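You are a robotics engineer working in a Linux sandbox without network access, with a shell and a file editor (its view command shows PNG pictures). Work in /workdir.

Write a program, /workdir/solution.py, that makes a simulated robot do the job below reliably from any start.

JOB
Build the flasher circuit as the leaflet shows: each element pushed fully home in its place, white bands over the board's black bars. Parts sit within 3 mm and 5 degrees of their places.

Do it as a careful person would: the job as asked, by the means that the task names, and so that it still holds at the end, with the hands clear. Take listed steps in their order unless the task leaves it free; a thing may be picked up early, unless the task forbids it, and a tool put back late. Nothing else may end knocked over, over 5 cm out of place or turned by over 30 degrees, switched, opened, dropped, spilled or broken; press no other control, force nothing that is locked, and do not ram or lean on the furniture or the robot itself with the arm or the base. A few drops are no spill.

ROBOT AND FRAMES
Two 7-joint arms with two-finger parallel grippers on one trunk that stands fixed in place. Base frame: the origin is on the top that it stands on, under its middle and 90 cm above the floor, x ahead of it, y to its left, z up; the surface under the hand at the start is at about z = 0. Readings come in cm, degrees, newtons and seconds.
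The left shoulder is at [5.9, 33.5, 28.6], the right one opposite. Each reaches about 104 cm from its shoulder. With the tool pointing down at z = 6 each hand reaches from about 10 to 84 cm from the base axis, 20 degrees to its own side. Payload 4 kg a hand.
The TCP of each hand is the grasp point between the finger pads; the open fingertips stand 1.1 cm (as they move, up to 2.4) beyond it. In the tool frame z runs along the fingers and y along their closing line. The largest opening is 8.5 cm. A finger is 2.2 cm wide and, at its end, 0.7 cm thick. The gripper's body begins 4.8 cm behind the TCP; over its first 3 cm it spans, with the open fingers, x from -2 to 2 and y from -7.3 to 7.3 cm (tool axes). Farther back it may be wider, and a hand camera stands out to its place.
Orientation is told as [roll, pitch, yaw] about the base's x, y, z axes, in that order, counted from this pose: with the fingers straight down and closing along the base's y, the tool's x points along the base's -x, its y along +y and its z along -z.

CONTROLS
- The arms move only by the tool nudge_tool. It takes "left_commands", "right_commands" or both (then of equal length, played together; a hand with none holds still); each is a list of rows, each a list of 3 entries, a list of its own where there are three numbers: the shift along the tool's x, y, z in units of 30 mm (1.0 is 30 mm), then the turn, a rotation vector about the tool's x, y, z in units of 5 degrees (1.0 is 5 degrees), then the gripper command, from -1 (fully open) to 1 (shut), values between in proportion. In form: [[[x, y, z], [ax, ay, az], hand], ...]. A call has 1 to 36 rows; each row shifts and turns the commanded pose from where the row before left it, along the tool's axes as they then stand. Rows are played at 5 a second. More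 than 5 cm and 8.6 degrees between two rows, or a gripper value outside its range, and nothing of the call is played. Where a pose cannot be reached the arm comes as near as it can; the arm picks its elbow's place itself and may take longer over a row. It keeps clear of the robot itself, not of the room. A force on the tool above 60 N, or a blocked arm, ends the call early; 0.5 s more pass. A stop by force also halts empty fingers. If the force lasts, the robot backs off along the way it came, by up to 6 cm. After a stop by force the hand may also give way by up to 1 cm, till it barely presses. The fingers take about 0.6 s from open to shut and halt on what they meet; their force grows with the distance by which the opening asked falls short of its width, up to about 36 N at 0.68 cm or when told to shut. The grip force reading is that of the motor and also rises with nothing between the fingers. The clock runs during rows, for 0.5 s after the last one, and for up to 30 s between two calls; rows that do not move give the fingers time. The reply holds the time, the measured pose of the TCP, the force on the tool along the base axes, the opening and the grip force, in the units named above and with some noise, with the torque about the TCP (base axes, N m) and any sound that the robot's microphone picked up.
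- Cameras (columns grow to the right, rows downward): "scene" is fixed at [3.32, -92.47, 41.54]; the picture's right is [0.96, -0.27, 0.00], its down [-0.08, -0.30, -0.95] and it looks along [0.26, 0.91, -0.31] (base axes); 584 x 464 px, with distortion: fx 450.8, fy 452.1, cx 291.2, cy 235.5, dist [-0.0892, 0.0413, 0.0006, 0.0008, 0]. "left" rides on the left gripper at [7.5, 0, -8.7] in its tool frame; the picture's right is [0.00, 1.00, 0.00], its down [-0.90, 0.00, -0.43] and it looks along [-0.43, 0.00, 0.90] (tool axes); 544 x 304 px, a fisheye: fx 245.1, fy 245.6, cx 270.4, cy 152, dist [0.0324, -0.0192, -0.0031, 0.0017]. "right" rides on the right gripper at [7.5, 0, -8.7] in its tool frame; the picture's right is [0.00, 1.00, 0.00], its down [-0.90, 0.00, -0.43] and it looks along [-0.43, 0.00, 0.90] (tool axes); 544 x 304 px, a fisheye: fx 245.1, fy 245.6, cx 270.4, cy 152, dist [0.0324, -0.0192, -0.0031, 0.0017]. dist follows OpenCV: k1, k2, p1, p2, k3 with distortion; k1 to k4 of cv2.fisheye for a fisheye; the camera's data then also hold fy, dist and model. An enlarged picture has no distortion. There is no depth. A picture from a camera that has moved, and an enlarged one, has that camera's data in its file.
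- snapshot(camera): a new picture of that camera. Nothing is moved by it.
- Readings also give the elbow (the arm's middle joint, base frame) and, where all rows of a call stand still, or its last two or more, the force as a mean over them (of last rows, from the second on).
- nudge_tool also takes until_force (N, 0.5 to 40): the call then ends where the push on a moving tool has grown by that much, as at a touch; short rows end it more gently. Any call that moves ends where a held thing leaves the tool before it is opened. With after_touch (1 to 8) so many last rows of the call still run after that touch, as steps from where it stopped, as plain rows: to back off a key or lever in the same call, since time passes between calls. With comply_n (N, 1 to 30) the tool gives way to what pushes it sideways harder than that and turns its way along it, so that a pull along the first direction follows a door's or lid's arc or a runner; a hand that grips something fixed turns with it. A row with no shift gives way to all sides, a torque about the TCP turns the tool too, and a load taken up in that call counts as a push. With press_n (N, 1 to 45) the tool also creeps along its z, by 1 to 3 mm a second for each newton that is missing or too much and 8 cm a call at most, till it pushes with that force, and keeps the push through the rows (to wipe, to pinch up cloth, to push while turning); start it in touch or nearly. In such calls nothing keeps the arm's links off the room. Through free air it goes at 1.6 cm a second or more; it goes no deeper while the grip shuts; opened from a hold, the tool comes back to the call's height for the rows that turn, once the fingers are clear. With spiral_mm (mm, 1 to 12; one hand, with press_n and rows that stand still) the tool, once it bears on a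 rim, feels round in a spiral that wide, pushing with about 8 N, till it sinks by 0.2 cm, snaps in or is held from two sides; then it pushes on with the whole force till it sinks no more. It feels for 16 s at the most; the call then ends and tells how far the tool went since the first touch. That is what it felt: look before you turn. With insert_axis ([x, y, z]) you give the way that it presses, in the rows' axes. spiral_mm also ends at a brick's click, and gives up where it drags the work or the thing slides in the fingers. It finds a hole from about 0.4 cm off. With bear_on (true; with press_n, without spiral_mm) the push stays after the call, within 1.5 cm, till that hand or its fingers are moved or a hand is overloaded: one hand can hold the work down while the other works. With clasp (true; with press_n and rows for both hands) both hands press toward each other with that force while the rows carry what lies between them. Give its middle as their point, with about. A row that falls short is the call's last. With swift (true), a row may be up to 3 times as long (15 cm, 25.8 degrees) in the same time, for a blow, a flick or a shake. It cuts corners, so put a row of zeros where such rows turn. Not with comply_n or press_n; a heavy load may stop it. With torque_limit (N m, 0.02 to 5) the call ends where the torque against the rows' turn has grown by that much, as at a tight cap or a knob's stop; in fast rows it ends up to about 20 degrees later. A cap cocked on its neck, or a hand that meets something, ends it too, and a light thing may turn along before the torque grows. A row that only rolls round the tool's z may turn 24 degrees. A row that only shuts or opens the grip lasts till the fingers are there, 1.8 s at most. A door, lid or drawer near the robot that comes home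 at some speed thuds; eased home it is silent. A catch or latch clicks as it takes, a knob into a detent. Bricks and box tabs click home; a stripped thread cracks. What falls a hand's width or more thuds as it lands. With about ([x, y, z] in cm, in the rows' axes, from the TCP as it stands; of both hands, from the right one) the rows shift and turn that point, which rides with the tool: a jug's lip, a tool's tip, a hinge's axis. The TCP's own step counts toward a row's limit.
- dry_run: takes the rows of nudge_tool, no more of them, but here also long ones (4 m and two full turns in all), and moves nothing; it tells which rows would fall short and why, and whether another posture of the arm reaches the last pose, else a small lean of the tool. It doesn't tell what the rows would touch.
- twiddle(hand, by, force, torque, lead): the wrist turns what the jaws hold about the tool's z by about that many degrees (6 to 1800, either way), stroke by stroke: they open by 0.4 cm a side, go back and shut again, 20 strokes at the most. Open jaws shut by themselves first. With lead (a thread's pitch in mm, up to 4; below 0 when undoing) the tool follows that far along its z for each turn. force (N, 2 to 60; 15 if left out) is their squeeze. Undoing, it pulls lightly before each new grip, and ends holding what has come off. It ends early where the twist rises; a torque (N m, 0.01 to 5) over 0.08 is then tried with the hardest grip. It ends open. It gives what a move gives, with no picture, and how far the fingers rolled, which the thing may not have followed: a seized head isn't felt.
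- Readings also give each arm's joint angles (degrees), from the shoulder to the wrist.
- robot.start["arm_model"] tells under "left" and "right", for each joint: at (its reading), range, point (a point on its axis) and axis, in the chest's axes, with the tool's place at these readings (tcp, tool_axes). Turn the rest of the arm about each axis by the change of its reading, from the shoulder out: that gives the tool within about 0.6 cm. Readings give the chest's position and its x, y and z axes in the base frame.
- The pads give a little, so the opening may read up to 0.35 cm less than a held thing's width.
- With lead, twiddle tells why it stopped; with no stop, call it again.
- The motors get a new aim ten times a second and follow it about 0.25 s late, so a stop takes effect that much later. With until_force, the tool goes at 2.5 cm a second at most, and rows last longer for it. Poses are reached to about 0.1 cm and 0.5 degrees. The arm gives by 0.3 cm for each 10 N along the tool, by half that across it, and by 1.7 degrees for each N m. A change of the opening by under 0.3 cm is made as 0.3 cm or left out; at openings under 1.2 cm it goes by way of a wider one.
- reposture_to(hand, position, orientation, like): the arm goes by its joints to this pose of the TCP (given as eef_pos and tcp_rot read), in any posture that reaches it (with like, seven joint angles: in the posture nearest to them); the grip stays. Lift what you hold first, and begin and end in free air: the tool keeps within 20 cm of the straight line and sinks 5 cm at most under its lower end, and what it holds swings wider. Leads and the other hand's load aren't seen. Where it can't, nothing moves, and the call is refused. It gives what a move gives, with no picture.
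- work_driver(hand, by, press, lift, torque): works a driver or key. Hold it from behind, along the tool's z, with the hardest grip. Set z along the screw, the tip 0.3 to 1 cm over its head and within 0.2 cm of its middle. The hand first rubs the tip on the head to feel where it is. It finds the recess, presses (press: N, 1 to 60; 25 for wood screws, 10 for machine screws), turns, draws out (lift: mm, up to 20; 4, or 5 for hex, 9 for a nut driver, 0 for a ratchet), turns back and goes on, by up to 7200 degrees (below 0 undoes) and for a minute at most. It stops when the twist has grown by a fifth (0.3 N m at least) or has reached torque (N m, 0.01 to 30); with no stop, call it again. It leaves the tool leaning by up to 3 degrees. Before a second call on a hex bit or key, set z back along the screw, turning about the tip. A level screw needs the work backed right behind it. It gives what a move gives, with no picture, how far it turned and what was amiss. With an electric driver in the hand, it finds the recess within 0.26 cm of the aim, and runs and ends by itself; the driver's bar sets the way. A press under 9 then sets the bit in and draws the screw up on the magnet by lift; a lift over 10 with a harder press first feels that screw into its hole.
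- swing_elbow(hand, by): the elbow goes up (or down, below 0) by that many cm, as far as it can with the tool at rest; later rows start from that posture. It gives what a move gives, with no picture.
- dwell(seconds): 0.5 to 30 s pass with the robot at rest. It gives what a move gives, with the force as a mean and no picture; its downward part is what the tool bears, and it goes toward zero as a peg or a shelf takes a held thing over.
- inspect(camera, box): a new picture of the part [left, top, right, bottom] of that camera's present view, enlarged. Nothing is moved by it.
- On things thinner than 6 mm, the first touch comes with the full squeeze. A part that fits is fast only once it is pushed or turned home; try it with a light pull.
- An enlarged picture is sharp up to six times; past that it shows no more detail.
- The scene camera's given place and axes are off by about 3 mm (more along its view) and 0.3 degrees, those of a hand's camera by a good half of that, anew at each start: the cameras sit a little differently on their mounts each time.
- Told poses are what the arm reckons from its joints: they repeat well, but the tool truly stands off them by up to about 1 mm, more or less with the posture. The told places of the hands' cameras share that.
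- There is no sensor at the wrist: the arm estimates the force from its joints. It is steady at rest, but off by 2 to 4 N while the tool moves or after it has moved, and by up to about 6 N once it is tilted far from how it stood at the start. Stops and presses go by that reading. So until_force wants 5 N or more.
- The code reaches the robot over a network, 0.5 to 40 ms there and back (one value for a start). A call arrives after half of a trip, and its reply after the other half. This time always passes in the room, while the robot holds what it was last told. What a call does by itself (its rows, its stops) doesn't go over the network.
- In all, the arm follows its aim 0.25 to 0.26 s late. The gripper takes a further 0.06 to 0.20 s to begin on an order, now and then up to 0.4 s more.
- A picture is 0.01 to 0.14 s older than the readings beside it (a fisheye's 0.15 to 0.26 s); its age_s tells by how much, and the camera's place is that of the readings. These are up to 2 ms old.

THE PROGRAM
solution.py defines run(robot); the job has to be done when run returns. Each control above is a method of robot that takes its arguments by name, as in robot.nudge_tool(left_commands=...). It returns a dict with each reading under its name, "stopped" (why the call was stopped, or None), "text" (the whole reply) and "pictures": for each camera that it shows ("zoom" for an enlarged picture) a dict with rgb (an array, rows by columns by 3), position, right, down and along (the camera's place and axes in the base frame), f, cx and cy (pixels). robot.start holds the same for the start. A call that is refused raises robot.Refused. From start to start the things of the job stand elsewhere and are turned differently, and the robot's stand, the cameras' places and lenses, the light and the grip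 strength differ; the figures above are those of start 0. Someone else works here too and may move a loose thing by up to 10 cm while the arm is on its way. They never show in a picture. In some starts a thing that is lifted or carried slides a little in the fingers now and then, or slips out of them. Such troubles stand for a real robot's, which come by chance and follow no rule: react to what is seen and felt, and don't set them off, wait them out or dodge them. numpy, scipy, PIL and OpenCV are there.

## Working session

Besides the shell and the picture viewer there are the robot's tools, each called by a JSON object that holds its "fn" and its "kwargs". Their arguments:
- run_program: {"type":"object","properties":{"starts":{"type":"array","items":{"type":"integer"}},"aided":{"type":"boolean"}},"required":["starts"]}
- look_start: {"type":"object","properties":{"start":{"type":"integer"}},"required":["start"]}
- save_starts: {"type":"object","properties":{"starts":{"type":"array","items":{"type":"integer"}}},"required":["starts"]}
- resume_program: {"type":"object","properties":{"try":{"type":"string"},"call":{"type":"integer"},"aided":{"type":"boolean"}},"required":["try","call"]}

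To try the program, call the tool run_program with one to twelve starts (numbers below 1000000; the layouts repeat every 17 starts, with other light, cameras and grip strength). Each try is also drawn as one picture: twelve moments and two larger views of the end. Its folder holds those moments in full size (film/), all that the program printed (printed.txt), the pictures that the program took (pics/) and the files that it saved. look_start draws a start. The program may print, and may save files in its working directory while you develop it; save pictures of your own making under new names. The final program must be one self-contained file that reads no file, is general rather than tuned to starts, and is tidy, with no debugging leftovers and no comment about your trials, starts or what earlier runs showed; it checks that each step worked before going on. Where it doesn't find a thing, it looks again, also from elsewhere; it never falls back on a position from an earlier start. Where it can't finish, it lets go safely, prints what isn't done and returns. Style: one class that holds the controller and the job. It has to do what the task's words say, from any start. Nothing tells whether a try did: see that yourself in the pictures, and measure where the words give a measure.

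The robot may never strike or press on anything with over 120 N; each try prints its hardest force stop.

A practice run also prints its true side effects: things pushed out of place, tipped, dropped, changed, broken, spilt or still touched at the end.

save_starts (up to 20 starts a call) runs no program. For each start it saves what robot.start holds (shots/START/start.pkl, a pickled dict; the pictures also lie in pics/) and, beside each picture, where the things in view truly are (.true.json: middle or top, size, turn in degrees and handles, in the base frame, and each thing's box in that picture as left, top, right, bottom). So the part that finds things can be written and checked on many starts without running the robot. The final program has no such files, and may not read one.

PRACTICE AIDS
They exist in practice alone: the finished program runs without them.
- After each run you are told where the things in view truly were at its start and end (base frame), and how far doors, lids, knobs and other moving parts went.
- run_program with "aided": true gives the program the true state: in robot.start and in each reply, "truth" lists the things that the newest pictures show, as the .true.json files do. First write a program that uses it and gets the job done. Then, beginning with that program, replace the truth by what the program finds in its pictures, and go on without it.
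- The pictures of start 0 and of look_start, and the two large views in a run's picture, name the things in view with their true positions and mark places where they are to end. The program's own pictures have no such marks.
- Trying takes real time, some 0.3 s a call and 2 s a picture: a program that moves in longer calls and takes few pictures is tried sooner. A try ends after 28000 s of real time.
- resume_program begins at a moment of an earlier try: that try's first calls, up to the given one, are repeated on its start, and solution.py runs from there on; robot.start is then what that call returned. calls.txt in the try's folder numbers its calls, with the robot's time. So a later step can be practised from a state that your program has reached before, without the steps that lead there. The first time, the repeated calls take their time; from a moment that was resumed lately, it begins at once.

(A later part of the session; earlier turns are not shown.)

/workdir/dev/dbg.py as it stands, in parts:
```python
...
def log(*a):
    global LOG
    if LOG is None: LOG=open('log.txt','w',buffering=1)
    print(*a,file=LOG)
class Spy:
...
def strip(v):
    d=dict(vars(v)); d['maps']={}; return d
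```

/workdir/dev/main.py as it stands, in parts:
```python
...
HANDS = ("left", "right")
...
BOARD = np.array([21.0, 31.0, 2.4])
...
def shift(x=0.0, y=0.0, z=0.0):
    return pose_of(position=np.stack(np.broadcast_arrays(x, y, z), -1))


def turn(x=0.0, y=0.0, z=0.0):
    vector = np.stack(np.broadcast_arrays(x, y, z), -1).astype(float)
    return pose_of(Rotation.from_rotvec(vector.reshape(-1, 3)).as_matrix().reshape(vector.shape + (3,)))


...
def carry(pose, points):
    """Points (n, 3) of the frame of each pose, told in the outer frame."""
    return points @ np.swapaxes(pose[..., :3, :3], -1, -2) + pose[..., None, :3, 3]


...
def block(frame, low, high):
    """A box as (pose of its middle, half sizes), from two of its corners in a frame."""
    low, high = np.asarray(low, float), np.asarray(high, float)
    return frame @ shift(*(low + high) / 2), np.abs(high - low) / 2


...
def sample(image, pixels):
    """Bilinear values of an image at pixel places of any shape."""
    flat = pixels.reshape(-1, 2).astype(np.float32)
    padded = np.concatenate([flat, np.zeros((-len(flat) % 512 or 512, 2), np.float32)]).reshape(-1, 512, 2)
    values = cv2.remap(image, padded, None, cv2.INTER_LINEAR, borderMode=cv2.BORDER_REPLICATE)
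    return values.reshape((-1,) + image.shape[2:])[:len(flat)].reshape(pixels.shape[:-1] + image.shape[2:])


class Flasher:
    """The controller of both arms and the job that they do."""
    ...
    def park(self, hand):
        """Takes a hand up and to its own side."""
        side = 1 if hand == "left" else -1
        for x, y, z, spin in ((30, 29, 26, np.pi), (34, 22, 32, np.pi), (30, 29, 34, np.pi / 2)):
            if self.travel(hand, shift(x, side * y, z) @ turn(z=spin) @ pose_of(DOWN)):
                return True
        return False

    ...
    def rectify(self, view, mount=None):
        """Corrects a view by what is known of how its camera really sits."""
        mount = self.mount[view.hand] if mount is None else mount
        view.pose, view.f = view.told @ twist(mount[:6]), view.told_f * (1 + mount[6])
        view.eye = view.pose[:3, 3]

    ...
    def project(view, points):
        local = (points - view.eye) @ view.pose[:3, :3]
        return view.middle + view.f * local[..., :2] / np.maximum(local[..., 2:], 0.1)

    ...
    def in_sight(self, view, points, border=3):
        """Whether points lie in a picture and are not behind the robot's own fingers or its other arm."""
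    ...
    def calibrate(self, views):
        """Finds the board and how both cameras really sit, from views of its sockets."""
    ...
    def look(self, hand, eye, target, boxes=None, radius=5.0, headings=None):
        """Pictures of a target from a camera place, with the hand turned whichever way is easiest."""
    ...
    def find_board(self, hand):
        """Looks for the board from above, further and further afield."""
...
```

```bash
cd /workdir && cut -c1-210 runs/010_start10/log.txt | sed -e 's/\[ *[-0-9 ]*\] *$//' | awk 'NR>8' | sed -e 's/gap \([0-9.]*\) \[[-0-9 ]*\]/gap \1/' | cut -c1-170 | head -190
```

```text
  # 9 inspect {'camera': 'right', 'box': [166, 0, 376, 210]}
[[ 1.    0.    0.   29.8 ]
 [-0.    1.    0.    3.44]
 [ 0.    0.    1.    2.4 ]
 [ 0.    0.    0.    1.  ]] {'left': array([ 0., -0., -0., -0.,  0., -0.,  0.]), 'right': array([ 0.1 , -0.04, -0.03, -0.  ,  0.  ,  0.  , -0.  ])}
  # 10 nud r 8  t19.3 [40.5, -17.09, 13.26] [0.0, -0.2, -179.9] F [1.4, 0.7, -0.4] gap 8.52 
  # 11 nud r 1  t20.4 [40.49, -17.09, 13.24] [0.0, -0.2, -179.9] F [1.4, 0.8, -0.4] gap 3.55 
  # 12 nud r 4  t21.7 [40.47, -17.08, 5.25] [0.0, -0.3, -179.9] F [0.0, 0.6, 1.0] gap 3.55 
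  # 13 nud r 2  t22.6 [40.55, -17.15, 5.31] [0.1, 0.3, -179.9] F [0.4, 0.6, 0.8] gap 3.55 
  # 14 nud r 2  t23.5 [40.45, -17.09, 5.29] [0.1, 0.2, -179.9] F [0.2, 0.2, 0.9] gap 3.55 
  # 15 nud r 2  t24.4 [40.46, -17.09, 5.29] [-0.3, -0.1, 179.6] F [0.3, 0.6, 0.4] gap 3.55 
  # 16 nud r 1  t25.5 [40.46, -17.1, 5.29] [-0.3, -0.1, 179.6] F [0.2, 0.5, 0.2] gap 1.73 
  # 17 nud r 3  t26.6 [40.46, -17.1, 5.29] [-0.3, -0.1, 179.6] F [0.2, 0.5, 0.3] gap 1.73 
  # 18 nud r 3  t27.8 [40.49, -17.09, 5.5] [-0.3, -0.1, -179.9] F [-0.3, 1.2, 0.4] gap 1.73 
  # 19 nud r 3  t28.9 [40.48, -17.12, 5.72] [-0.3, -0.1, -179.9] F [0.2, 0.9, 0.2] gap 1.73 
  # 20 nud r 3  t30.0 [40.48, -17.15, 5.98] [-0.3, -0.1, -179.9] F [0.0, 0.7, 0.0] gap 1.73 
  # 21 nud r 3  t31.1 [40.5, -17.15, 6.25] [-0.3, -0.1, -179.9] F [0.1, 0.6, 0.0] gap 1.73 
  # 22 nud r 3  t32.2 [40.48, -17.13, 6.5] [-0.3, -0.1, -179.9] F [0.3, 0.5, 0.3] gap 1.73 
  # 23 nud r 3  t33.3 [40.48, -17.13, 6.74] [-0.3, -0.1, -179.9] F [0.4, 0.1, 0.2] gap 1.73 
  # 24 nud r 3  t34.4 [40.43, -17.09, 6.98] [-0.3, -0.1, -179.9] F [0.5, 0.8, 0.7] gap 1.73 
  # 25 nud r 3  t35.5 [40.43, -17.11, 7.21] [-0.3, -0.1, -179.9] F [0.1, 0.9, 0.4] gap 1.73 
  # 26 nud r 3  t36.6 [40.47, -17.09, 11.28] [-0.3, -0.1, -179.9] F [-0.5, 1.3, -0.2] gap 1.73 
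  # 27 inspect {'camera': 'right', 'box': [219, 130, 323, 235]}
   truth yellow resistor [8.7, 23.5, 0.9] -115.0 90 [0.0, 1.7]
   truth yellow resistor [40.5, -17.0, 8.5] 0.0 0 [6.5, 10.5]
home [31.8  -9.71  5.7 ]
  # 28 nud r 5  t38.2 [31.77, -9.76, 7.44] [-0.1, 0.0, -180.0] F [0.6, 0.7, 0.5] gap 1.73 
  # 29 nud r 2  t39.1 [31.81, -9.64, 7.55] [-0.1, 0.0, -180.0] F [0.0, 1.2, 0.4] gap 1.73 
  # 30 nud r 2  t40.0 [31.74, -9.74, 7.42] [-0.1, 0.0, -180.0] F [0.4, 1.6, 0.4] gap 1.73 
  # 31 nud r 2  t40.9 [31.89, -9.74, 7.53] [-0.1, 0.0, -180.0] F [0.4, 1.9, 0.2] gap 1.68 
== offset 0 0
  # 32 nud r 9 {'until_force': 8} t42.8 [31.87, -9.7, 7.14] [0.3, 0.0, 179.9] F [0.4, 1.8, 0.5] gap 1.68 stopped in row 7 (right hand): the force on the tool changed by a
   depth [0.07 0.01 1.44]
  # 33 nud r 3  t43.9 [31.86, -9.7, 7.14] [0.3, 0.1, 179.9] F [-0.4, 1.0, 6.1] gap 1.68 
   depth [0.06 0.01 1.44]
  # 34 nud r 3  t45.0 [31.86, -9.7, 7.14] [0.3, 0.1, 179.9] F [-1.3, 0.3, 11.4] gap 1.68 
   depth [0.06 0.01 1.44]
  # 35 nud r 3  t46.1 [31.86, -9.69, 7.14] [0.3, 0.1, 179.9] F [-2.0, -0.4, 16.5] gap 1.68 
   depth [0.06 0.02 1.44]
  # 36 nud r 3  t47.2 [31.86, -9.69, 7.13] [0.3, 0.1, 179.9] F [-2.8, -1.2, 21.9] gap 1.68 
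   depth [0.06 0.02 1.43]
  # 37 nud r 3  t48.3 [31.86, -9.69, 7.13] [0.3, 0.1, 179.8] F [-3.7, -1.7, 27.1] gap 1.68 
   depth [0.06 0.02 1.43]
  # 38 nud r 3  t49.4 [31.73, -9.69, 6.29] [0.2, -0.2, -180.0] F [-3.6, 1.9, 9.9] gap 1.68 
   depth [-0.07  0.02  0.59]
  # 39 nud r 3  t50.5 [31.74, -9.69, 6.26] [0.2, -0.2, 180.0] F [-3.9, 1.0, 13.3] gap 1.68 
   depth [-0.06  0.02  0.56]
  # 40 nud r 3  t51.6 [31.72, -9.65, 6.17] [0.1, -0.1, 180.0] F [-3.1, 1.4, 16.8] gap 1.68 
   depth [-0.08  0.06  0.47]
  # 41 nud r 3  t52.8 [31.7, -9.69, 5.78] [0.1, 0.1, 180.0] F [-3.9, 1.1, 11.3] gap 1.68 heard: snap
   depth [-0.1   0.02  0.08]
  # 42 nud r 3  t53.9 [31.7, -9.69, 5.78] [0.1, 0.0, 180.0] F [-4.3, 0.2, 16.8] gap 1.68 
   depth [-0.1   0.02  0.08]
  # 43 inspect {'camera': 'right', 'box': [218, 131, 322, 235]}
   truth yellow resistor [8.7, 23.5, 0.9] -115.0 90 [0.0, 1.7]
   truth yellow resistor [31.7, -9.7, 3.0] 0.0 0 [1.0, 5.0]
  # 44 nud r 3  t55.0 [31.7, -9.69, 5.78] [0.1, 0.0, 180.0] F [-3.2, 1.4, 8.7] gap 1.68 
   depth [-0.1   0.02  0.08]
  # 45 nud r 3  t56.1 [31.7, -9.69, 5.78] [0.2, 0.0, 180.0] F [-1.9, 2.8, 0.8] gap 1.68 
   depth [-0.1   0.02  0.08]
  # 46 nud r 3  t57.2 [31.71, -9.69, 5.79] [0.2, -0.1, 180.0] F [-1.7, 3.9, -7.2] gap 1.68 
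   depth [-0.09  0.02  0.09]
  # 47 nud r 3  t58.4 [31.74, -9.67, 6.03] [0.2, -0.2, 180.0] F [-1.1, 4.4, -8.9] gap 1.68 
   depth [-0.06  0.04  0.33]
  # 48 nud r 3  t59.5 [31.75, -9.67, 6.5] [0.2, -0.3, 180.0] F [-2.0, 4.4, -3.5] gap 1.68 
   depth [-0.05  0.04  0.8 ]
  # 49 nud r 3  t60.6 [31.8, -9.71, 7.03] [0.2, -0.1, 180.0] F [-2.1, 2.8, 0.9] gap 1.68 heard: pop
   depth [-0.    0.    1.33]
  # 50 nud r 3  t61.7 [31.87, -9.75, 7.26] [0.3, 0.1, 179.9] F [0.6, 1.4, -0.7] gap 1.68 
   depth [ 0.07 -0.04  1.56]
  # 51 nud r 3  t62.8 [31.86, -9.75, 7.6] [0.3, 0.1, 179.9] F [0.4, 1.5, 0.6] gap 1.68 
   depth [ 0.06 -0.04  1.9 ]
  # 52 nud r 3  t63.9 [31.86, -9.77, 7.9] [0.3, 0.1, 179.9] F [0.7, 0.9, 0.8] gap 1.68 
   depth [ 0.06 -0.06  2.2 ]
  # 53 nud r 3  t65.0 [31.87, -9.76, 8.17] [0.3, 0.1, 179.9] F [0.3, 0.7, 0.3] gap 1.68 
   depth [ 0.07 -0.05  2.47]
  # 54 nud r 2  t65.9 [31.7, -9.72, 7.81] [0.3, 0.1, 179.9] F [0.7, 1.1, 0.3] gap 1.68 
  # 55 nud r 3  t67.0 [31.82, -9.72, 7.52] [-0.1, -0.2, 179.9] F [0.5, 0.7, 0.0] gap 1.68 
== offset 0.05 0
  # 56 nud r 9 {'until_force': 8} t68.9 [31.82, -9.7, 7.03] [-0.1, -0.2, 179.9] F [0.1, 0.5, 0.7] gap 1.68 stopped in row 7 (right hand): the force on the tool changed by
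   depth [0.02 0.01 1.33]
  # 57 nud r 2  t69.8 [31.84, -9.76, 7.89] [0.3, 0.1, -179.6] F [1.3, 1.0, -0.3] gap 1.68 
  # 58 nud r 3  t70.9 [31.9, -9.69, 7.5] [0.3, 0.1, -179.6] F [0.3, 1.1, 0.8] gap 1.68 
  # 59 nud r 2  t71.8 [31.92, -9.8, 7.51] [-0.4, 0.1, 179.9] F [0.1, 1.2, 0.7] gap 1.68 
  # 60 nud r 2  t72.8 [31.87, -9.63, 7.49] [0.3, 0.1, 179.9] F [-0.6, 0.9, 1.0] gap 1.68 
  # 61 nud r 2  t73.7 [31.96, -9.76, 7.55] [-0.1, -0.3, 179.9] F [-0.8, 1.1, 0.5] gap 1.68 
== offset 0.1 0
  # 62 nud r 9 {'until_force': 8} t75.4 [31.96, -9.75, 7.18] [0.0, -0.3, 179.9] F [-1.1, 1.7, 1.5] gap 1.68 stopped in row 6 (right hand): the force on the tool changed b
   depth [ 0.16 -0.04  1.48]
  # 63 nud r 2  t76.3 [31.87, -9.69, 7.8] [-0.3, 0.1, 179.9] F [-0.7, 1.5, 0.0] gap 1.68 
  # 64 nud r 3  t77.5 [31.88, -9.71, 7.48] [-0.3, 0.1, 179.9] F [-0.4, 1.4, 0.1] gap 1.68 
  # 65 nud r 2  t78.4 [32.0, -9.7, 7.48] [0.4, 0.0, 179.9] F [-0.2, 1.1, 1.2] gap 1.68 
  # 66 nud r 2  t79.3 [31.93, -9.73, 7.55] [-0.3, 0.1, -179.6] F [-0.9, 1.2, 1.1] gap 1.68 
  # 67 nud r 2  t80.2 [31.93, -9.72, 7.46] [0.0, -0.3, 179.9] F [-0.6, 0.8, 0.9] gap 1.68 
== offset 0.15 0
  # 68 nud r 9 {'until_force': 8} t82.0 [31.91, -9.69, 7.15] [0.0, -0.3, 179.9] F [0.0, 0.7, 1.1] gap 1.68 stopped in row 6 (right hand): the force on the tool changed by
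   depth [0.11 0.02 1.45]
  # 69 nud r 2  t82.9 [31.99, -9.74, 7.75] [0.0, 0.4, 179.9] F [-0.4, 0.9, -0.5] gap 1.68 
  # 70 nud r 3  t84.0 [32.06, -9.71, 7.51] [0.0, 0.4, 179.9] F [-0.1, 1.3, -0.3] gap 1.68 
  # 71 nud r 2  t84.9 [31.99, -9.77, 7.5] [0.0, -0.3, 179.9] F [-0.2, 1.0, -0.3] gap 1.68 
  # 72 nud r 2  t85.8 [31.98, -9.61, 7.49] [0.0, 0.4, 179.9] F [-0.2, 0.9, -0.6] gap 1.68 
  # 73 nud r 2  t86.7 [32.01, -9.78, 7.5] [0.0, -0.3, -179.6] F [0.3, 0.5, -0.5] gap 1.68 
== offset 0.2 0
  # 74 nud r 9 {'until_force': 8} t88.5 [31.98, -9.74, 7.18] [0.0, -0.3, -179.6] F [0.3, 0.3, 0.3] gap 1.68 stopped in row 6 (right hand): the force on the tool changed b
   depth [ 0.18 -0.03  1.48]
  # 75 nud r 2  t89.4 [32.0, -9.76, 7.8] [0.3, 0.1, 179.8] F [1.4, 0.1, -0.2] gap 1.68 
  # 76 nud r 3  t90.5 [31.75, -9.75, 7.49] [0.3, 0.1, 179.8] F [1.1, -0.1, 0.6] gap 1.68 
  # 77 nud r 2  t91.4 [31.68, -9.67, 7.51] [-0.1, -0.3, 179.8] F [0.9, 0.1, 0.1] gap 1.68 
  # 78 nud r 2  t92.3 [31.78, -9.7, 7.52] [-0.1, 0.2, -179.9] F [-0.3, 0.4, -0.1] gap 1.68 
  # 79 nud r 2  t93.2 [31.64, -9.71, 7.5] [-0.1, 0.2, -179.9] F [-0.2, 1.0, 0.1] gap 1.68 
== offset -0.1 0
  # 80 nud r 9 {'until_force': 8} t95.5 [31.67, -9.71, 6.42] [-0.2, 0.3, -179.9] F [0.1, 1.6, 3.3] gap 1.68 
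   depth [-0.13  0.    0.72]
  # 81 nud r 2  t96.4 [31.71, -9.75, 7.85] [0.2, -0.1, 179.6] F [0.7, 0.3, -0.2] gap 1.68 
  # 82 nud r 3  t97.5 [31.73, -9.73, 7.52] [0.1, -0.1, 179.5] F [0.0, 0.1, -0.6] gap 1.68 
  # 83 nud r 2  t98.5 [31.58, -9.7, 7.51] [0.1, -0.1, -179.9] F [0.1, 0.6, -0.4] gap 1.68 
  # 84 nud r 2  t99.4 [31.66, -9.73, 7.49] [-0.2, 0.3, -179.9] F [-0.1, 0.6, -0.1] gap 1.68 
  # 85 nud r 2  t100.3 [31.66, -9.73, 7.48] [0.1, -0.1, -179.9] F [0.4, 0.2, -0.1] gap 1.68 
== offset -0.15 0
  # 86 nud r 9 {'until_force': 8} t102.6 [31.71, -9.68, 6.48] [0.1, -0.1, -180.0] F [0.2, 0.7, 3.4] gap 1.68 
   depth [-0.09  0.03  0.78]
  # 87 nud r 2  t103.5 [31.64, -9.74, 7.85] [0.1, -0.1, -179.9] F [0.0, 1.4, -0.1] gap 1.68 
  # 88 nud r 3  t104.6 [31.62, -9.73, 7.57] [0.1, -0.1, -179.9] F [0.0, 1.4, -0.2] gap 1.68 
  # 89 nud r 2  t105.5 [31.62, -9.73, 7.47] [0.1, -0.1, 179.5] F [0.5, 1.4, -0.2] gap 1.68 
  # 90 nud r 2  t106.4 [31.6, -9.66, 7.56] [-0.2, 0.3, -179.9] F [0.6, 1.0, -0.6] gap 1.68 
  # 91 nud r 2  t107.3 [31.54, -9.72, 7.45] [0.1, -0.1, -179.9] F [0.3, 1.2, -0.7] gap 1.68 
== offset -0.2 0
  # 92 nud r 9 {'until_force': 8} t109.8 [31.67, -9.68, 6.53] [0.1, 0.0, -180.0] F [1.3, 3.0, -3.0] gap 1.68 stopped in row 9 (right hand): the force on the tool changed 
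   depth [-0.13  0.03  0.83]
  # 93 nud r 2  t110.7 [31.55, -9.81, 7.97] [0.1, -0.1, -179.9] F [-0.3, 0.8, 0.0] gap 1.68 
  # 94 nud r 3  t111.8 [31.7, -9.66, 7.64] [0.1, -0.1, -180.0] F [0.0, 0.6, 0.6] gap 1.68 
  # 95 nud r 2  t112.7 [31.81, -9.65, 7.53] [0.1, -0.1, -180.0] F [0.4, 0.7, 0.5] gap 1.68 
  # 96 nud r 2  t113.7 [31.81, -9.57, 7.51] [-0.3, 0.3, -180.0] F [0.1, 0.5, 0.1] gap 1.68 
  # 97 nud r 2  t114.6 [31.81, -9.57, 7.5] [0.1, -0.1, -180.0] F [0.1, 0.6, -0.2] gap 1.68 
== offset 0 0.1
  # 98 nud r 9 {'until_force': 8} t116.5 [31.81, -9.6, 7.08] [0.1, -0.1, -179.9] F [-0.4, 1.0, 0.7] gap 1.68 stopped in row 7 (right hand): the force on the tool changed 
   depth [0.01 0.11 1.38]
  # 99 nud r 2  t117.4 [31.77, -9.61, 7.8] [0.1, -0.1, -179.9] F [-0.5, 1.5, -0.9] gap 1.68 
  # 100 nud r 3  t118.5 [31.77, -9.6, 7.51] [0.1, -0.1, -180.0] F [-0.1, 1.1, -0.3] gap 1.68 
  # 101 nud r 2  t119.4 [31.85, -9.53, 7.5] [0.1, -0.1, -180.0] F [0.3, 0.9, -0.4] gap 1.68 
  # 102 nud r 2  t120.3 [31.77, -9.61, 7.51] [-0.2, 0.3, -180.0] F [0.3, 1.1, -0.3] gap 1.68 
  # 103 nud r 2  t121.2 [31.79, -9.56, 7.51] [0.1, -0.1, -179.9] F [0.3, 0.2, -0.1] gap 1.68 
== offset 0 0.15
  # 104 nud r 9 {'until_force': 8} t123.0 [31.83, -9.52, 7.16] [0.1, -0.1, -180.0] F [0.2, 0.1, 0.5] gap 1.68 stopped in row 6 (right hand): the force on the tool changed
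   depth [0.03 0.19 1.46]
  # 105 nud r 2  t123.9 [31.77, -9.61, 7.75] [0.1, -0.1, -179.9] F [0.4, 0.5, -0.6] gap 1.68 
  # 106 nud r 3  t125.0 [31.79, -9.55, 7.55] [0.1, -0.1, -180.0] F [0.5, 0.6, -0.1] gap 1.68 
  # 107 nud r 2  t125.9 [31.73, -9.48, 7.42] [0.1, -0.1, -180.0] F [0.4, 1.0, 0.0] gap 1.68 
  # 108 nud r 2  t126.8 [31.85, -9.49, 7.52] [-0.2, 0.3, -180.0] F [0.3, 0.9, -0.7] gap 1.68 
  # 109 nud r 2  t127.7 [31.76, -9.56, 7.53] [0.1, -0.1, -179.9] F [0.2, 1.1, -0.8] gap 1.68 
== offset 0 0.2
  # 110 nud r 9 {'until_force': 8} t129.6 [31.82, -9.51, 7.16] [0.1, -0.1, -180.0] F [0.1, 0.5, 0.2] gap 1.68 stopped in row 7 (right hand): the force on the tool changed
   depth [0.02 0.2  1.46]
  # 111 nud r 2  t130.5 [31.78, -9.55, 7.81] [0.1, -0.1, -179.9] F [1.2, 1.3, 0.1] gap 1.68 
  # 112 nud r 3  t131.6 [31.77, -9.85, 7.51] [0.1, -0.1, -180.0] F [1.0, 1.3, 1.2] gap 1.68 
  # 113 nud r 2  t132.5 [31.77, -9.85, 7.51] [0.1, -0.1, -180.0] F [1.1, 1.2, 1.0] gap 1.68 
  # 114 nud r 2  t133.4 [31.85, -9.79, 7.5] [-0.2, 0.3, 179.5] F [0.7, 0.4, 1.0] gap 1.68 
  # 115 nud r 2  t134.3 [31.82, -9.84, 7.49] [-0.2, -0.1, -179.7] F [0.6, -0.1, 0.6] gap 1.68 
== offset 0 -0.1
  # 116 nud r 9 {'until_force': 8} t136.6 [31.73, -9.73, 6.45] [-0.4, -0.2, -179.8] F [-1.8, 1.8, 4.5] gap 1.68 
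   depth [-0.07 -0.02  0.75]
  # 117 nud r 2  t137.6 [31.81, -9.85, 7.78] [-0.4, -0.2, 179.7] F [-0.4, -0.1, 0.2] gap 1.68 
  # 118 nud r 3  t138.7 [31.77, -9.91, 7.52] [-0.4, -0.2, 179.7] F [-0.1, 0.0, 0.0] gap 1.68 
  # 119 nud r 2  t139.6 [31.83, -9.84, 7.52] [0.0, 0.1, -179.8] F [-0.6, 0.5, 0.4] gap 1.68 
  # 120 nud r 2  t140.5 [31.8, -9.88, 7.5] [0.0, 0.1, 179.7] F [0.3, 0.7, 0.4] gap 1.68 
  # 121 nud r 2  t141.4 [31.8, -9.88, 7.49] [0.3, -0.3, -179.8] F [0.2, 0.6, 0.4] gap 1.68 
== offset 0 -0.15
  # 122 nud r 9 {'until_force': 8} t143.2 [31.82, -9.85, 7.13] [0.3, -0.1, -179.8] F [-0.3, 0.8, 1.5] gap 1.68 stopped in row 6 (right hand): the force on the tool change
   depth [ 0.02 -0.14  1.43]
  # 123 nud r 2  t144.1 [31.74, -9.83, 7.81] [0.0, 0.1, 179.9] F [-0.6, 1.2, 0.3] gap 1.68 
  # 124 nud r 3  t145.2 [31.75, -9.96, 7.53] [0.0, 0.1, 179.9] F [-0.2, 0.6, 0.6] gap 1.68 
  # 125 nud r 2  t146.1 [31.8, -9.88, 7.53] [0.0, 0.1, 179.9] F [0.0, 0.5, 0.5] gap 1.68 
  # 126 nud r 2  t147.0 [31.81, -9.92, 7.43] [0.0, 0.1, 179.9] F [-0.1, 0.4, 1.1] gap 1.68 
  # 127 nud r 2  t147.9 [31.83, -9.92, 7.53] [-0.2, -0.1, -179.8] F [0.8, 0.6, 0.7] gap 1.68 
== offset 0 -0.2
  # 128 nud r 9 {'until_force': 8} t150.0 [31.77, -9.81, 7.05] [-0.2, -0.2, -179.7] F [-0.3, 1.4, 1.8] gap 1.68 stopped in row 8 (right hand): the force on the tool chang
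   depth [-0.03 -0.1   1.35]
  # 129 nud r 2  t150.9 [31.87, -9.98, 7.82] [0.2, 0.1, 179.8] F [0.0, 0.4, 0.3] gap 1.68 
  # 130 nud r 3  t152.0 [31.79, -9.74, 7.45] [0.2, 0.1, 179.8] F [-0.3, 0.5, 0.8] gap 1.68 
  # 131 nud r 2  t152.9 [31.82, -9.8, 7.55] [-0.2, -0.2, -179.7] F [-0.5, 0.6, 0.2] gap 1.68 
  # 132 nud r 2  t153.8 [31.81, -9.68, 7.45] [0.2, 0.1, 179.8] F [-0.5, 1.3, 0.6] gap 1.68 
  # 133 nud r 2  t154.7 [31.8, -9.68, 7.57] [0.2, 0.1, 179.8] F [-0.3, 1.5, 0.8] gap 1.68 
  # 134 nud r 15 {'until_force': 30} t158.4 [31.73, -9.73, 5.78] [-0.1, 0.1, 179.9] F [-1.0, 0.4, 2.0] gap 1.68 heard: snap | stopped in row 15 (right hand): the force on
   depth [-0.07 -0.02  0.08]
  # 135 nud r 1  t159.5 [31.78, -9.65, 5.77] [-0.1, 0.0, 179.9] F [0.0, 0.2, 1.5] gap 2.95 
  # 136 nud r 4  t160.8 [31.88, -9.73, 11.68] [-0.1, 0.1, 179.9] F [-0.3, 1.0, 0.2] gap 2.95 
  # 137 inspect {'camera': 'right', 'box': [225, 96, 315, 186]}
   truth yellow resistor [8.7, 23.5, 0.9] -115.0 90 [0.0, 1.7]
   truth yellow resistor [31.7, -9.7, 3.0] 0.0 0 [1.0, 5.0]
```

```bash
cd /workdir
cat dev/mont.py; python3 - <<'EOF'
import pickle,numpy as np,cv2
d=pickle.load(open('/workdir/runs/009_start6/views.pkl','rb'))
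V=d['views']; print(len(V))
ims=[cv2.resize(v['rgb'],(260,260),interpolation=cv2.INTER_AREA) for v in V]
for i,im in enumerate(ims): cv2.putText(im,str(i),(3,16),0,0.6,(255,255,0),2)
while len(ims)%7: ims.append(np.zeros_like(ims[0]))
M=np.vstack([np.hstack(ims[i:i+7]) for i in range(0,len(ims),7)])
cv2.imwrite('/workdir/pics/a.png',M[...,::-1])
EOF
```

```text
import sys,cv2,numpy as np
def mont(ims,cols,size=None,labels=None):
    if size: ims=[cv2.resize(i,(size,int(size*i.shape[0]/i.shape[1])),interpolation=cv2.INTER_AREA if size<i.shape[1] else cv2.INTER_CUBIC) for i in ims]
    H=max(i.shape[0] for i in ims); W=max(i.shape[1] for i in ims)
    rows=(len(ims)+cols-1)//cols
    out=np.zeros((rows*H,cols*W,3),np.uint8)
    for k,i in enumerate(ims):
        i=np.ascontiguousarray(i).copy()
        if labels: cv2.putText(i,str(labels[k]),(3,14),0,0.45,(0,255,255),1)
        out[k//cols*H:k//cols*H+i.shape[0],k%cols*W:k%cols*W+i.shape[1]]=i
    return out
if __name__=='__main__':
    out,cols,size=sys.argv[1],int(sys.argv[2]),int(sys.argv[3])
    fs=sys.argv[4:]
    cv2.imwrite(out,mont([cv2.imread(f) for f in fs],cols,size or None,[f.split('/')[-1][:-4] for f in fs]))
37
```

View /workdir/pics/a.png

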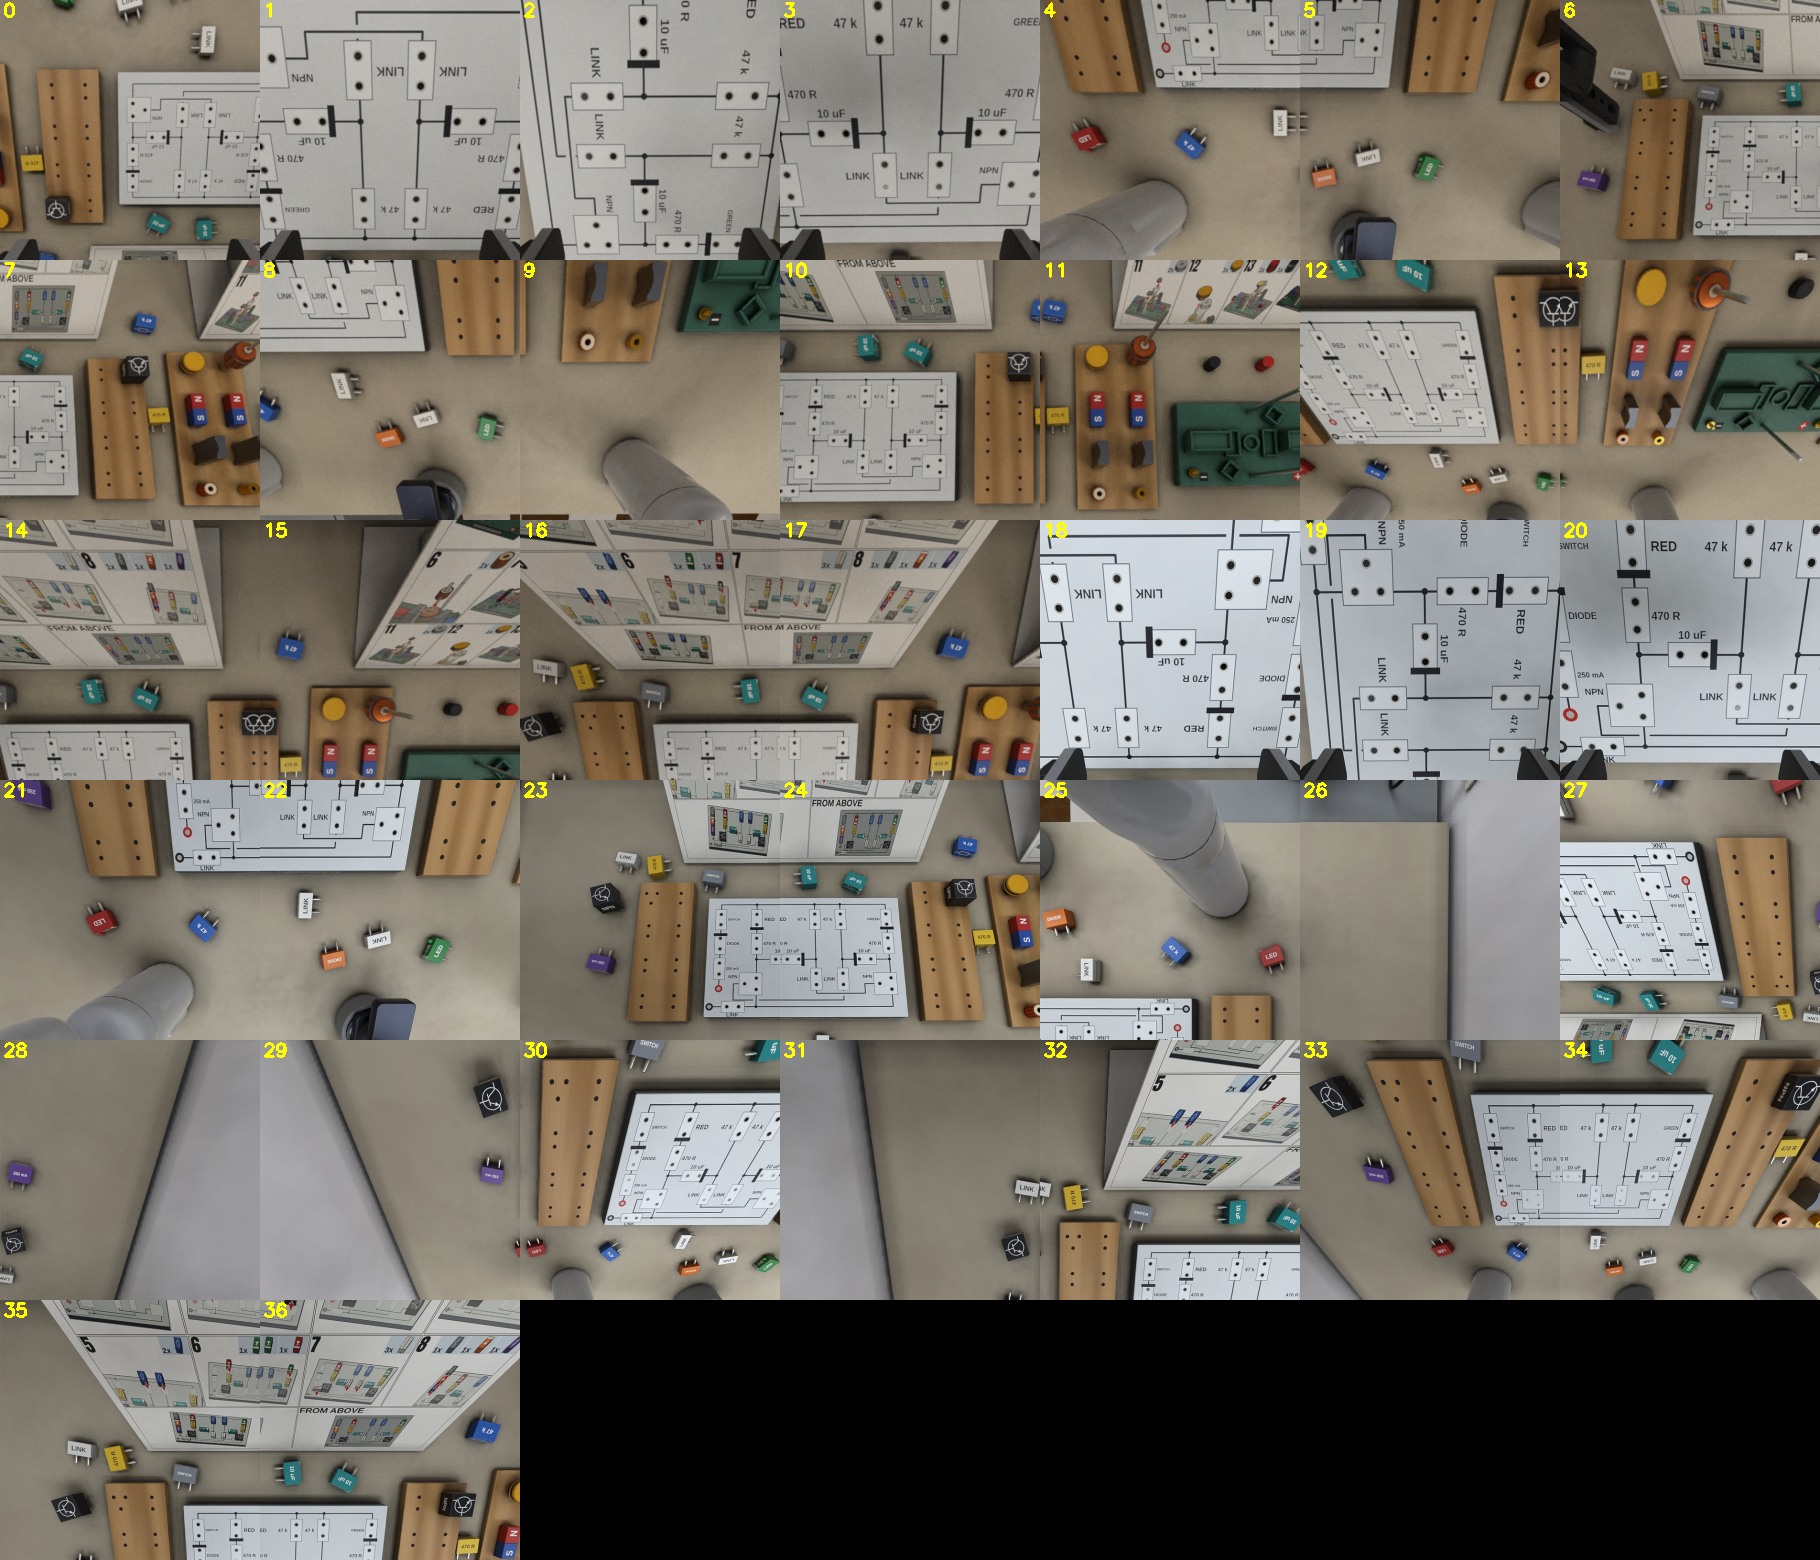

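```bash
cd /workdir && cat > dev/load.py <<'EOF'
import sys; sys.path.insert(0,'/workdir/dev')
import pickle,numpy as np,cv2,time
from main import *
np.set_printoptions(precision=2,suppress=True,linewidth=200)
class Fake:
    class Refused(Exception): pass
    def __init__(s,start): s.start=start
def load(path):
    d=pickle.load(open(path,'rb'))
    f=Flasher(Fake(d['start'])); f.board=d['board']; f.mount=d['mount']
    V=[Record(**v) for v in d['views']]
    for v in V: f.rectify(v)
    return f,V,d
def save(name,rgb): cv2.imwrite('/workdir/pics/'+name+'.png',np.ascontiguousarray(rgb[...,::-1]))
EOF
cat > dev/meas.py <<'EOF'
from load import *
f,V,d=load('/workdir/runs/009_start6/views.pkl')
B=f.board@shift(z=-2.4)
def ncc(P):
    S=[]
    for v in V:
        ok=f.in_sight(v,P)
        if ok.mean()>0.999:
            s=sample(v.rgb.astype(np.float32),f.project(v,P)).reshape(-1); s=s-s.mean(); S.append(s/np.linalg.norm(s))
    if len(S)<2: return -1,len(S)
    S=np.array(S); C=S@S.T
    return (C.sum()-len(S))/(len(S)*(len(S)-1)),len(S)
# leaflet slope
best=[]
for u0 in np.arange(18.5,20.6,0.2):
  for a in np.arange(14,40,2):
    s,v=np.meshgrid(np.arange(0.5,9,0.1),np.arange(-12,4,0.1))
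    P=carry(B,np.stack([u0+s*np.sin(np.radians(a)),v,s*np.cos(np.radians(a))],-1).reshape(-1,3))
    best.append((*ncc(P),u0,a))
print(np.array(sorted(best)[::-1][:5]))
# top views at several heights of the tray
ims=[]
for z in (0.6,1.0,1.4):
    u,v=np.meshgrid(np.arange(18,-15,-0.05),np.arange(-24,-50,-0.05),indexing='ij')
    P=carry(B,np.stack([u,v,0*u+z],-1))
    acc=np.zeros(u.shape+(3,)); n=np.zeros(u.shape)
    for w in V:
        ok=f.in_sight(w,P); acc+=sample(w.rgb,f.project(w,P))*ok[...,None]; n+=ok
    ims.append((acc/np.maximum(n,1)[...,None]).astype(np.uint8))
save('a',np.hstack(ims))
EOF
cd dev && python3 meas.py
```

```text
[[ 0.95  4.   18.9  30.  ]
 [ 0.92  4.   19.1  28.  ]
 [ 0.91  4.   18.7  32.  ]
 [ 0.89  4.   18.9  28.  ]
 [ 0.88  4.   19.3  26.  ]]
```

View /workdir/pics/a.png

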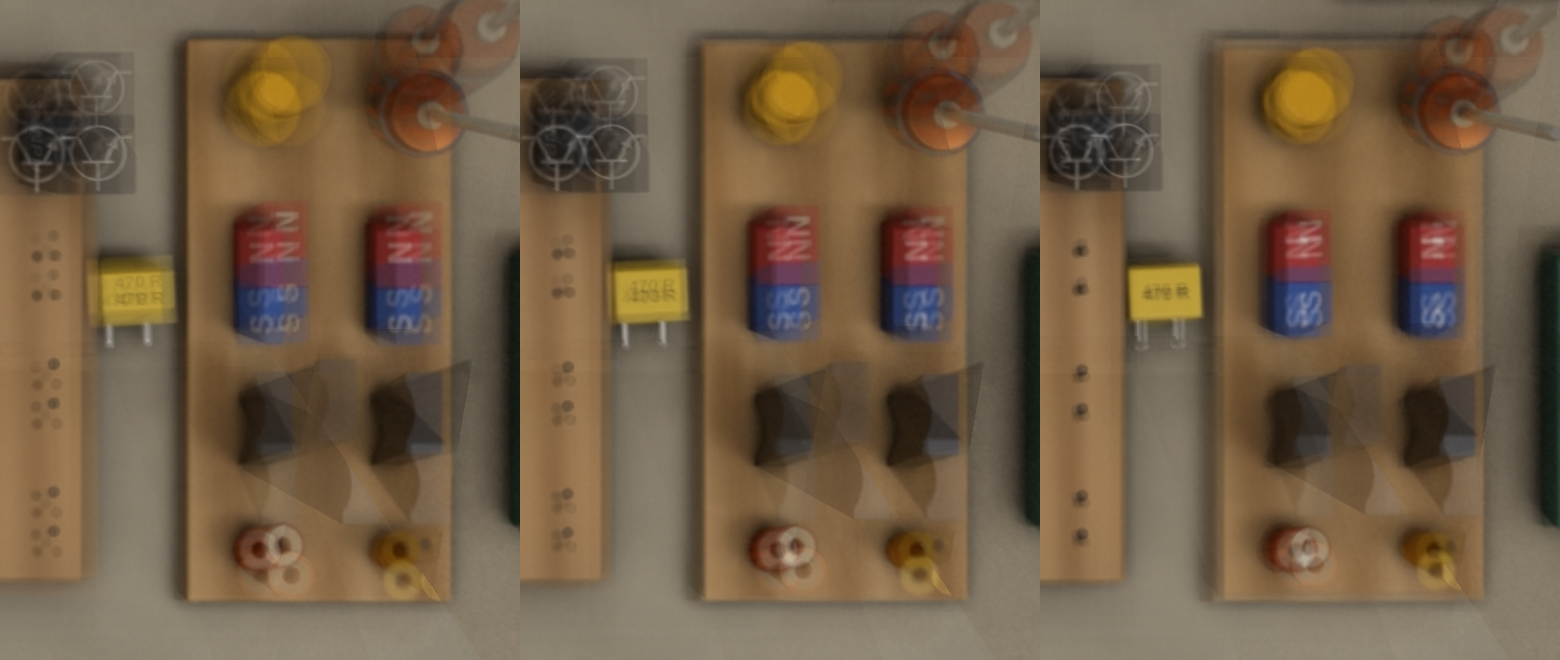

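```bash
cd /workdir && python3 - <<'EOF'
import pickle,numpy as np
T=pickle.load(open('allt.pkl','rb'))
for k in range(17):
    P=np.array([t['centre'] for t in T[k]])
    print(k,len(P),P[:,0].min(),P[:,0].max(),P[:,1].min(),P[:,1].max(), [ (t['name'][-8:],t['tilt']) for t in T[k] if t['tilt'] not in(0,90)])
EOF
cat > dev/exp3.py <<'EOF'
import sys,os; sys.path.insert(0,'/workdir/dev')
from main import *
from dbg import *
def run(robot):
    f=Flasher(Spy(robot)); t0=time.time()
    K=int(os.getcwd().split('start')[-1])%17
    T=pickle.load(open('/workdir/allt.pkl','rb'))[K]
    f.park('left')
    views=[f.find_board('right')]
    B=f.board; yaw=np.arctan2(B[1,0],B[0,0])
    def at(u,v,z): return carry(B,np.array([[u,v,z-BOARD[2]]]))[0]
    wide=[[95,0,275,180],[265,0,445,180]]
    for hand,side in (('right',-1),('left',1)):
        for k,(u,v) in enumerate(((-2,3),(0,2),(2,3))):
            views+=f.look(hand,at(u,side*v,22),at(0,side*3,2.4),radius=9,headings=[yaw+np.pi-k*np.pi/2])
        for eu,ev in ((-14,4),(-10,28),(14,28),(14,4)):
            eye=at(eu,side*ev,42); eye[1]=min(eye[1],f.wall-11)
            for tu in (eu-12,eu+10):
                r=f.look(hand,eye,at(tu,side*ev+(4 if side>0 and ev>10 else 0),0),boxes=wide,headings=[yaw,yaw+np.pi])
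                log('station',hand,eu,ev,tu,len(r)); views+=r
        log(f.park(hand))
    f.calibrate(views); log(f.board,f.mount,time.time()-t0)
    n=len(views)
    G=f.board@shift(z=-2.4)
    f.wall=G[1,3]+54
    f.fixtures=[block(G,(-11.5,-28.2,0),(14.2,-18.2,5.2)),block(G,(-11.5,18.2,0),(14.2,28.2,5.2)),block(G,(-12,-47,0),(16,-33,1)),block(G,(-11,-47,0),(15,-35.5,6)),block(G,(9,-47,0),(15,-41,14)),block(G,(-12,-90,0),(8,-49,8)),
        block(G@shift(18.9)@turn(y=np.radians(30)),(0,-22,0),(8,22,32)),block(G@shift(18.9)@turn(y=np.radians(30)),(0,-85,0),(8,-39,32))]
    rng=np.random.default_rng(K)
    for hand in HANDS:
        mine=[(i,t) for i,t in enumerate(T) if (t['centre'][1]>0)==(hand=='left')]
        mine.sort(key=lambda e:np.arctan2(e[1]['centre'][0]-G[0,3],abs(e[1]['centre'][1])))
        for i,t in mine:
            c=np.array(t['centre']); got=0; a0=rng.uniform(0,6.3)
            for a in a0+np.array([0,2.4,3.9,1.2,5.1,3.1,0.6]):
                lean=np.radians(rng.uniform(20,32))
                eye=c+19*np.array([np.cos(a)*np.sin(lean),np.sin(a)*np.sin(lean),np.cos(lean)])
                r=f.look(hand,eye,c,radius=5.5,headings=[a+np.pi,a+np.pi/2,a-np.pi/2])
                for v in r: v.of=i
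                views+=r; got+=len(r)
                if got==2: break
            log('part',i,got)
        f.park(hand)
    log('real',time.time()-t0)
    pickle.dump(dict(views=[strip(v) for v in views],n=n,truth=T,board=f.board,mount=f.mount,start={k:v for k,v in robot.start.items()}),open('views.pkl','wb'))
EOF
cp dev/exp3.py solution.py; df -h /workdir | tail -1
```

```text
0 16 9.6 58.7 -37.6 30.7 [('resistor', 93)]
1 16 11.0 57.7 -36.6 31.7 []
2 16 9.1 58.2 -36.1 27.7 []
3 16 12.8 53.3 -36.7 32.2 []
4 16 5.7 60.2 -36.7 29.0 []
5 16 11.7 57.0 -22.2 47.2 []
6 16 12.0 57.2 -16.6 47.4 []
7 16 11.4 54.9 -37.2 28.5 []
8 16 11.7 58.6 -19.0 50.3 [('ansistor', 66)]
9 16 14.3 56.7 -37.0 31.2 []
10 16 4.7 49.8 -26.9 40.3 []
11 16 9.0 58.9 -24.3 47.4 []
12 16 7.1 57.6 -13.5 45.8 [('ansistor', 16)]
13 16 7.8 54.5 -31.9 32.9 []
14 16 10.8 55.0 -17.2 49.9 [('ing plug', 40)]
15 16 14.6 54.5 -37.1 30.2 []
16 16 14.7 58.9 -33.3 33.6 []
/dev/vda        252G  1.9G   80G   3% /
```

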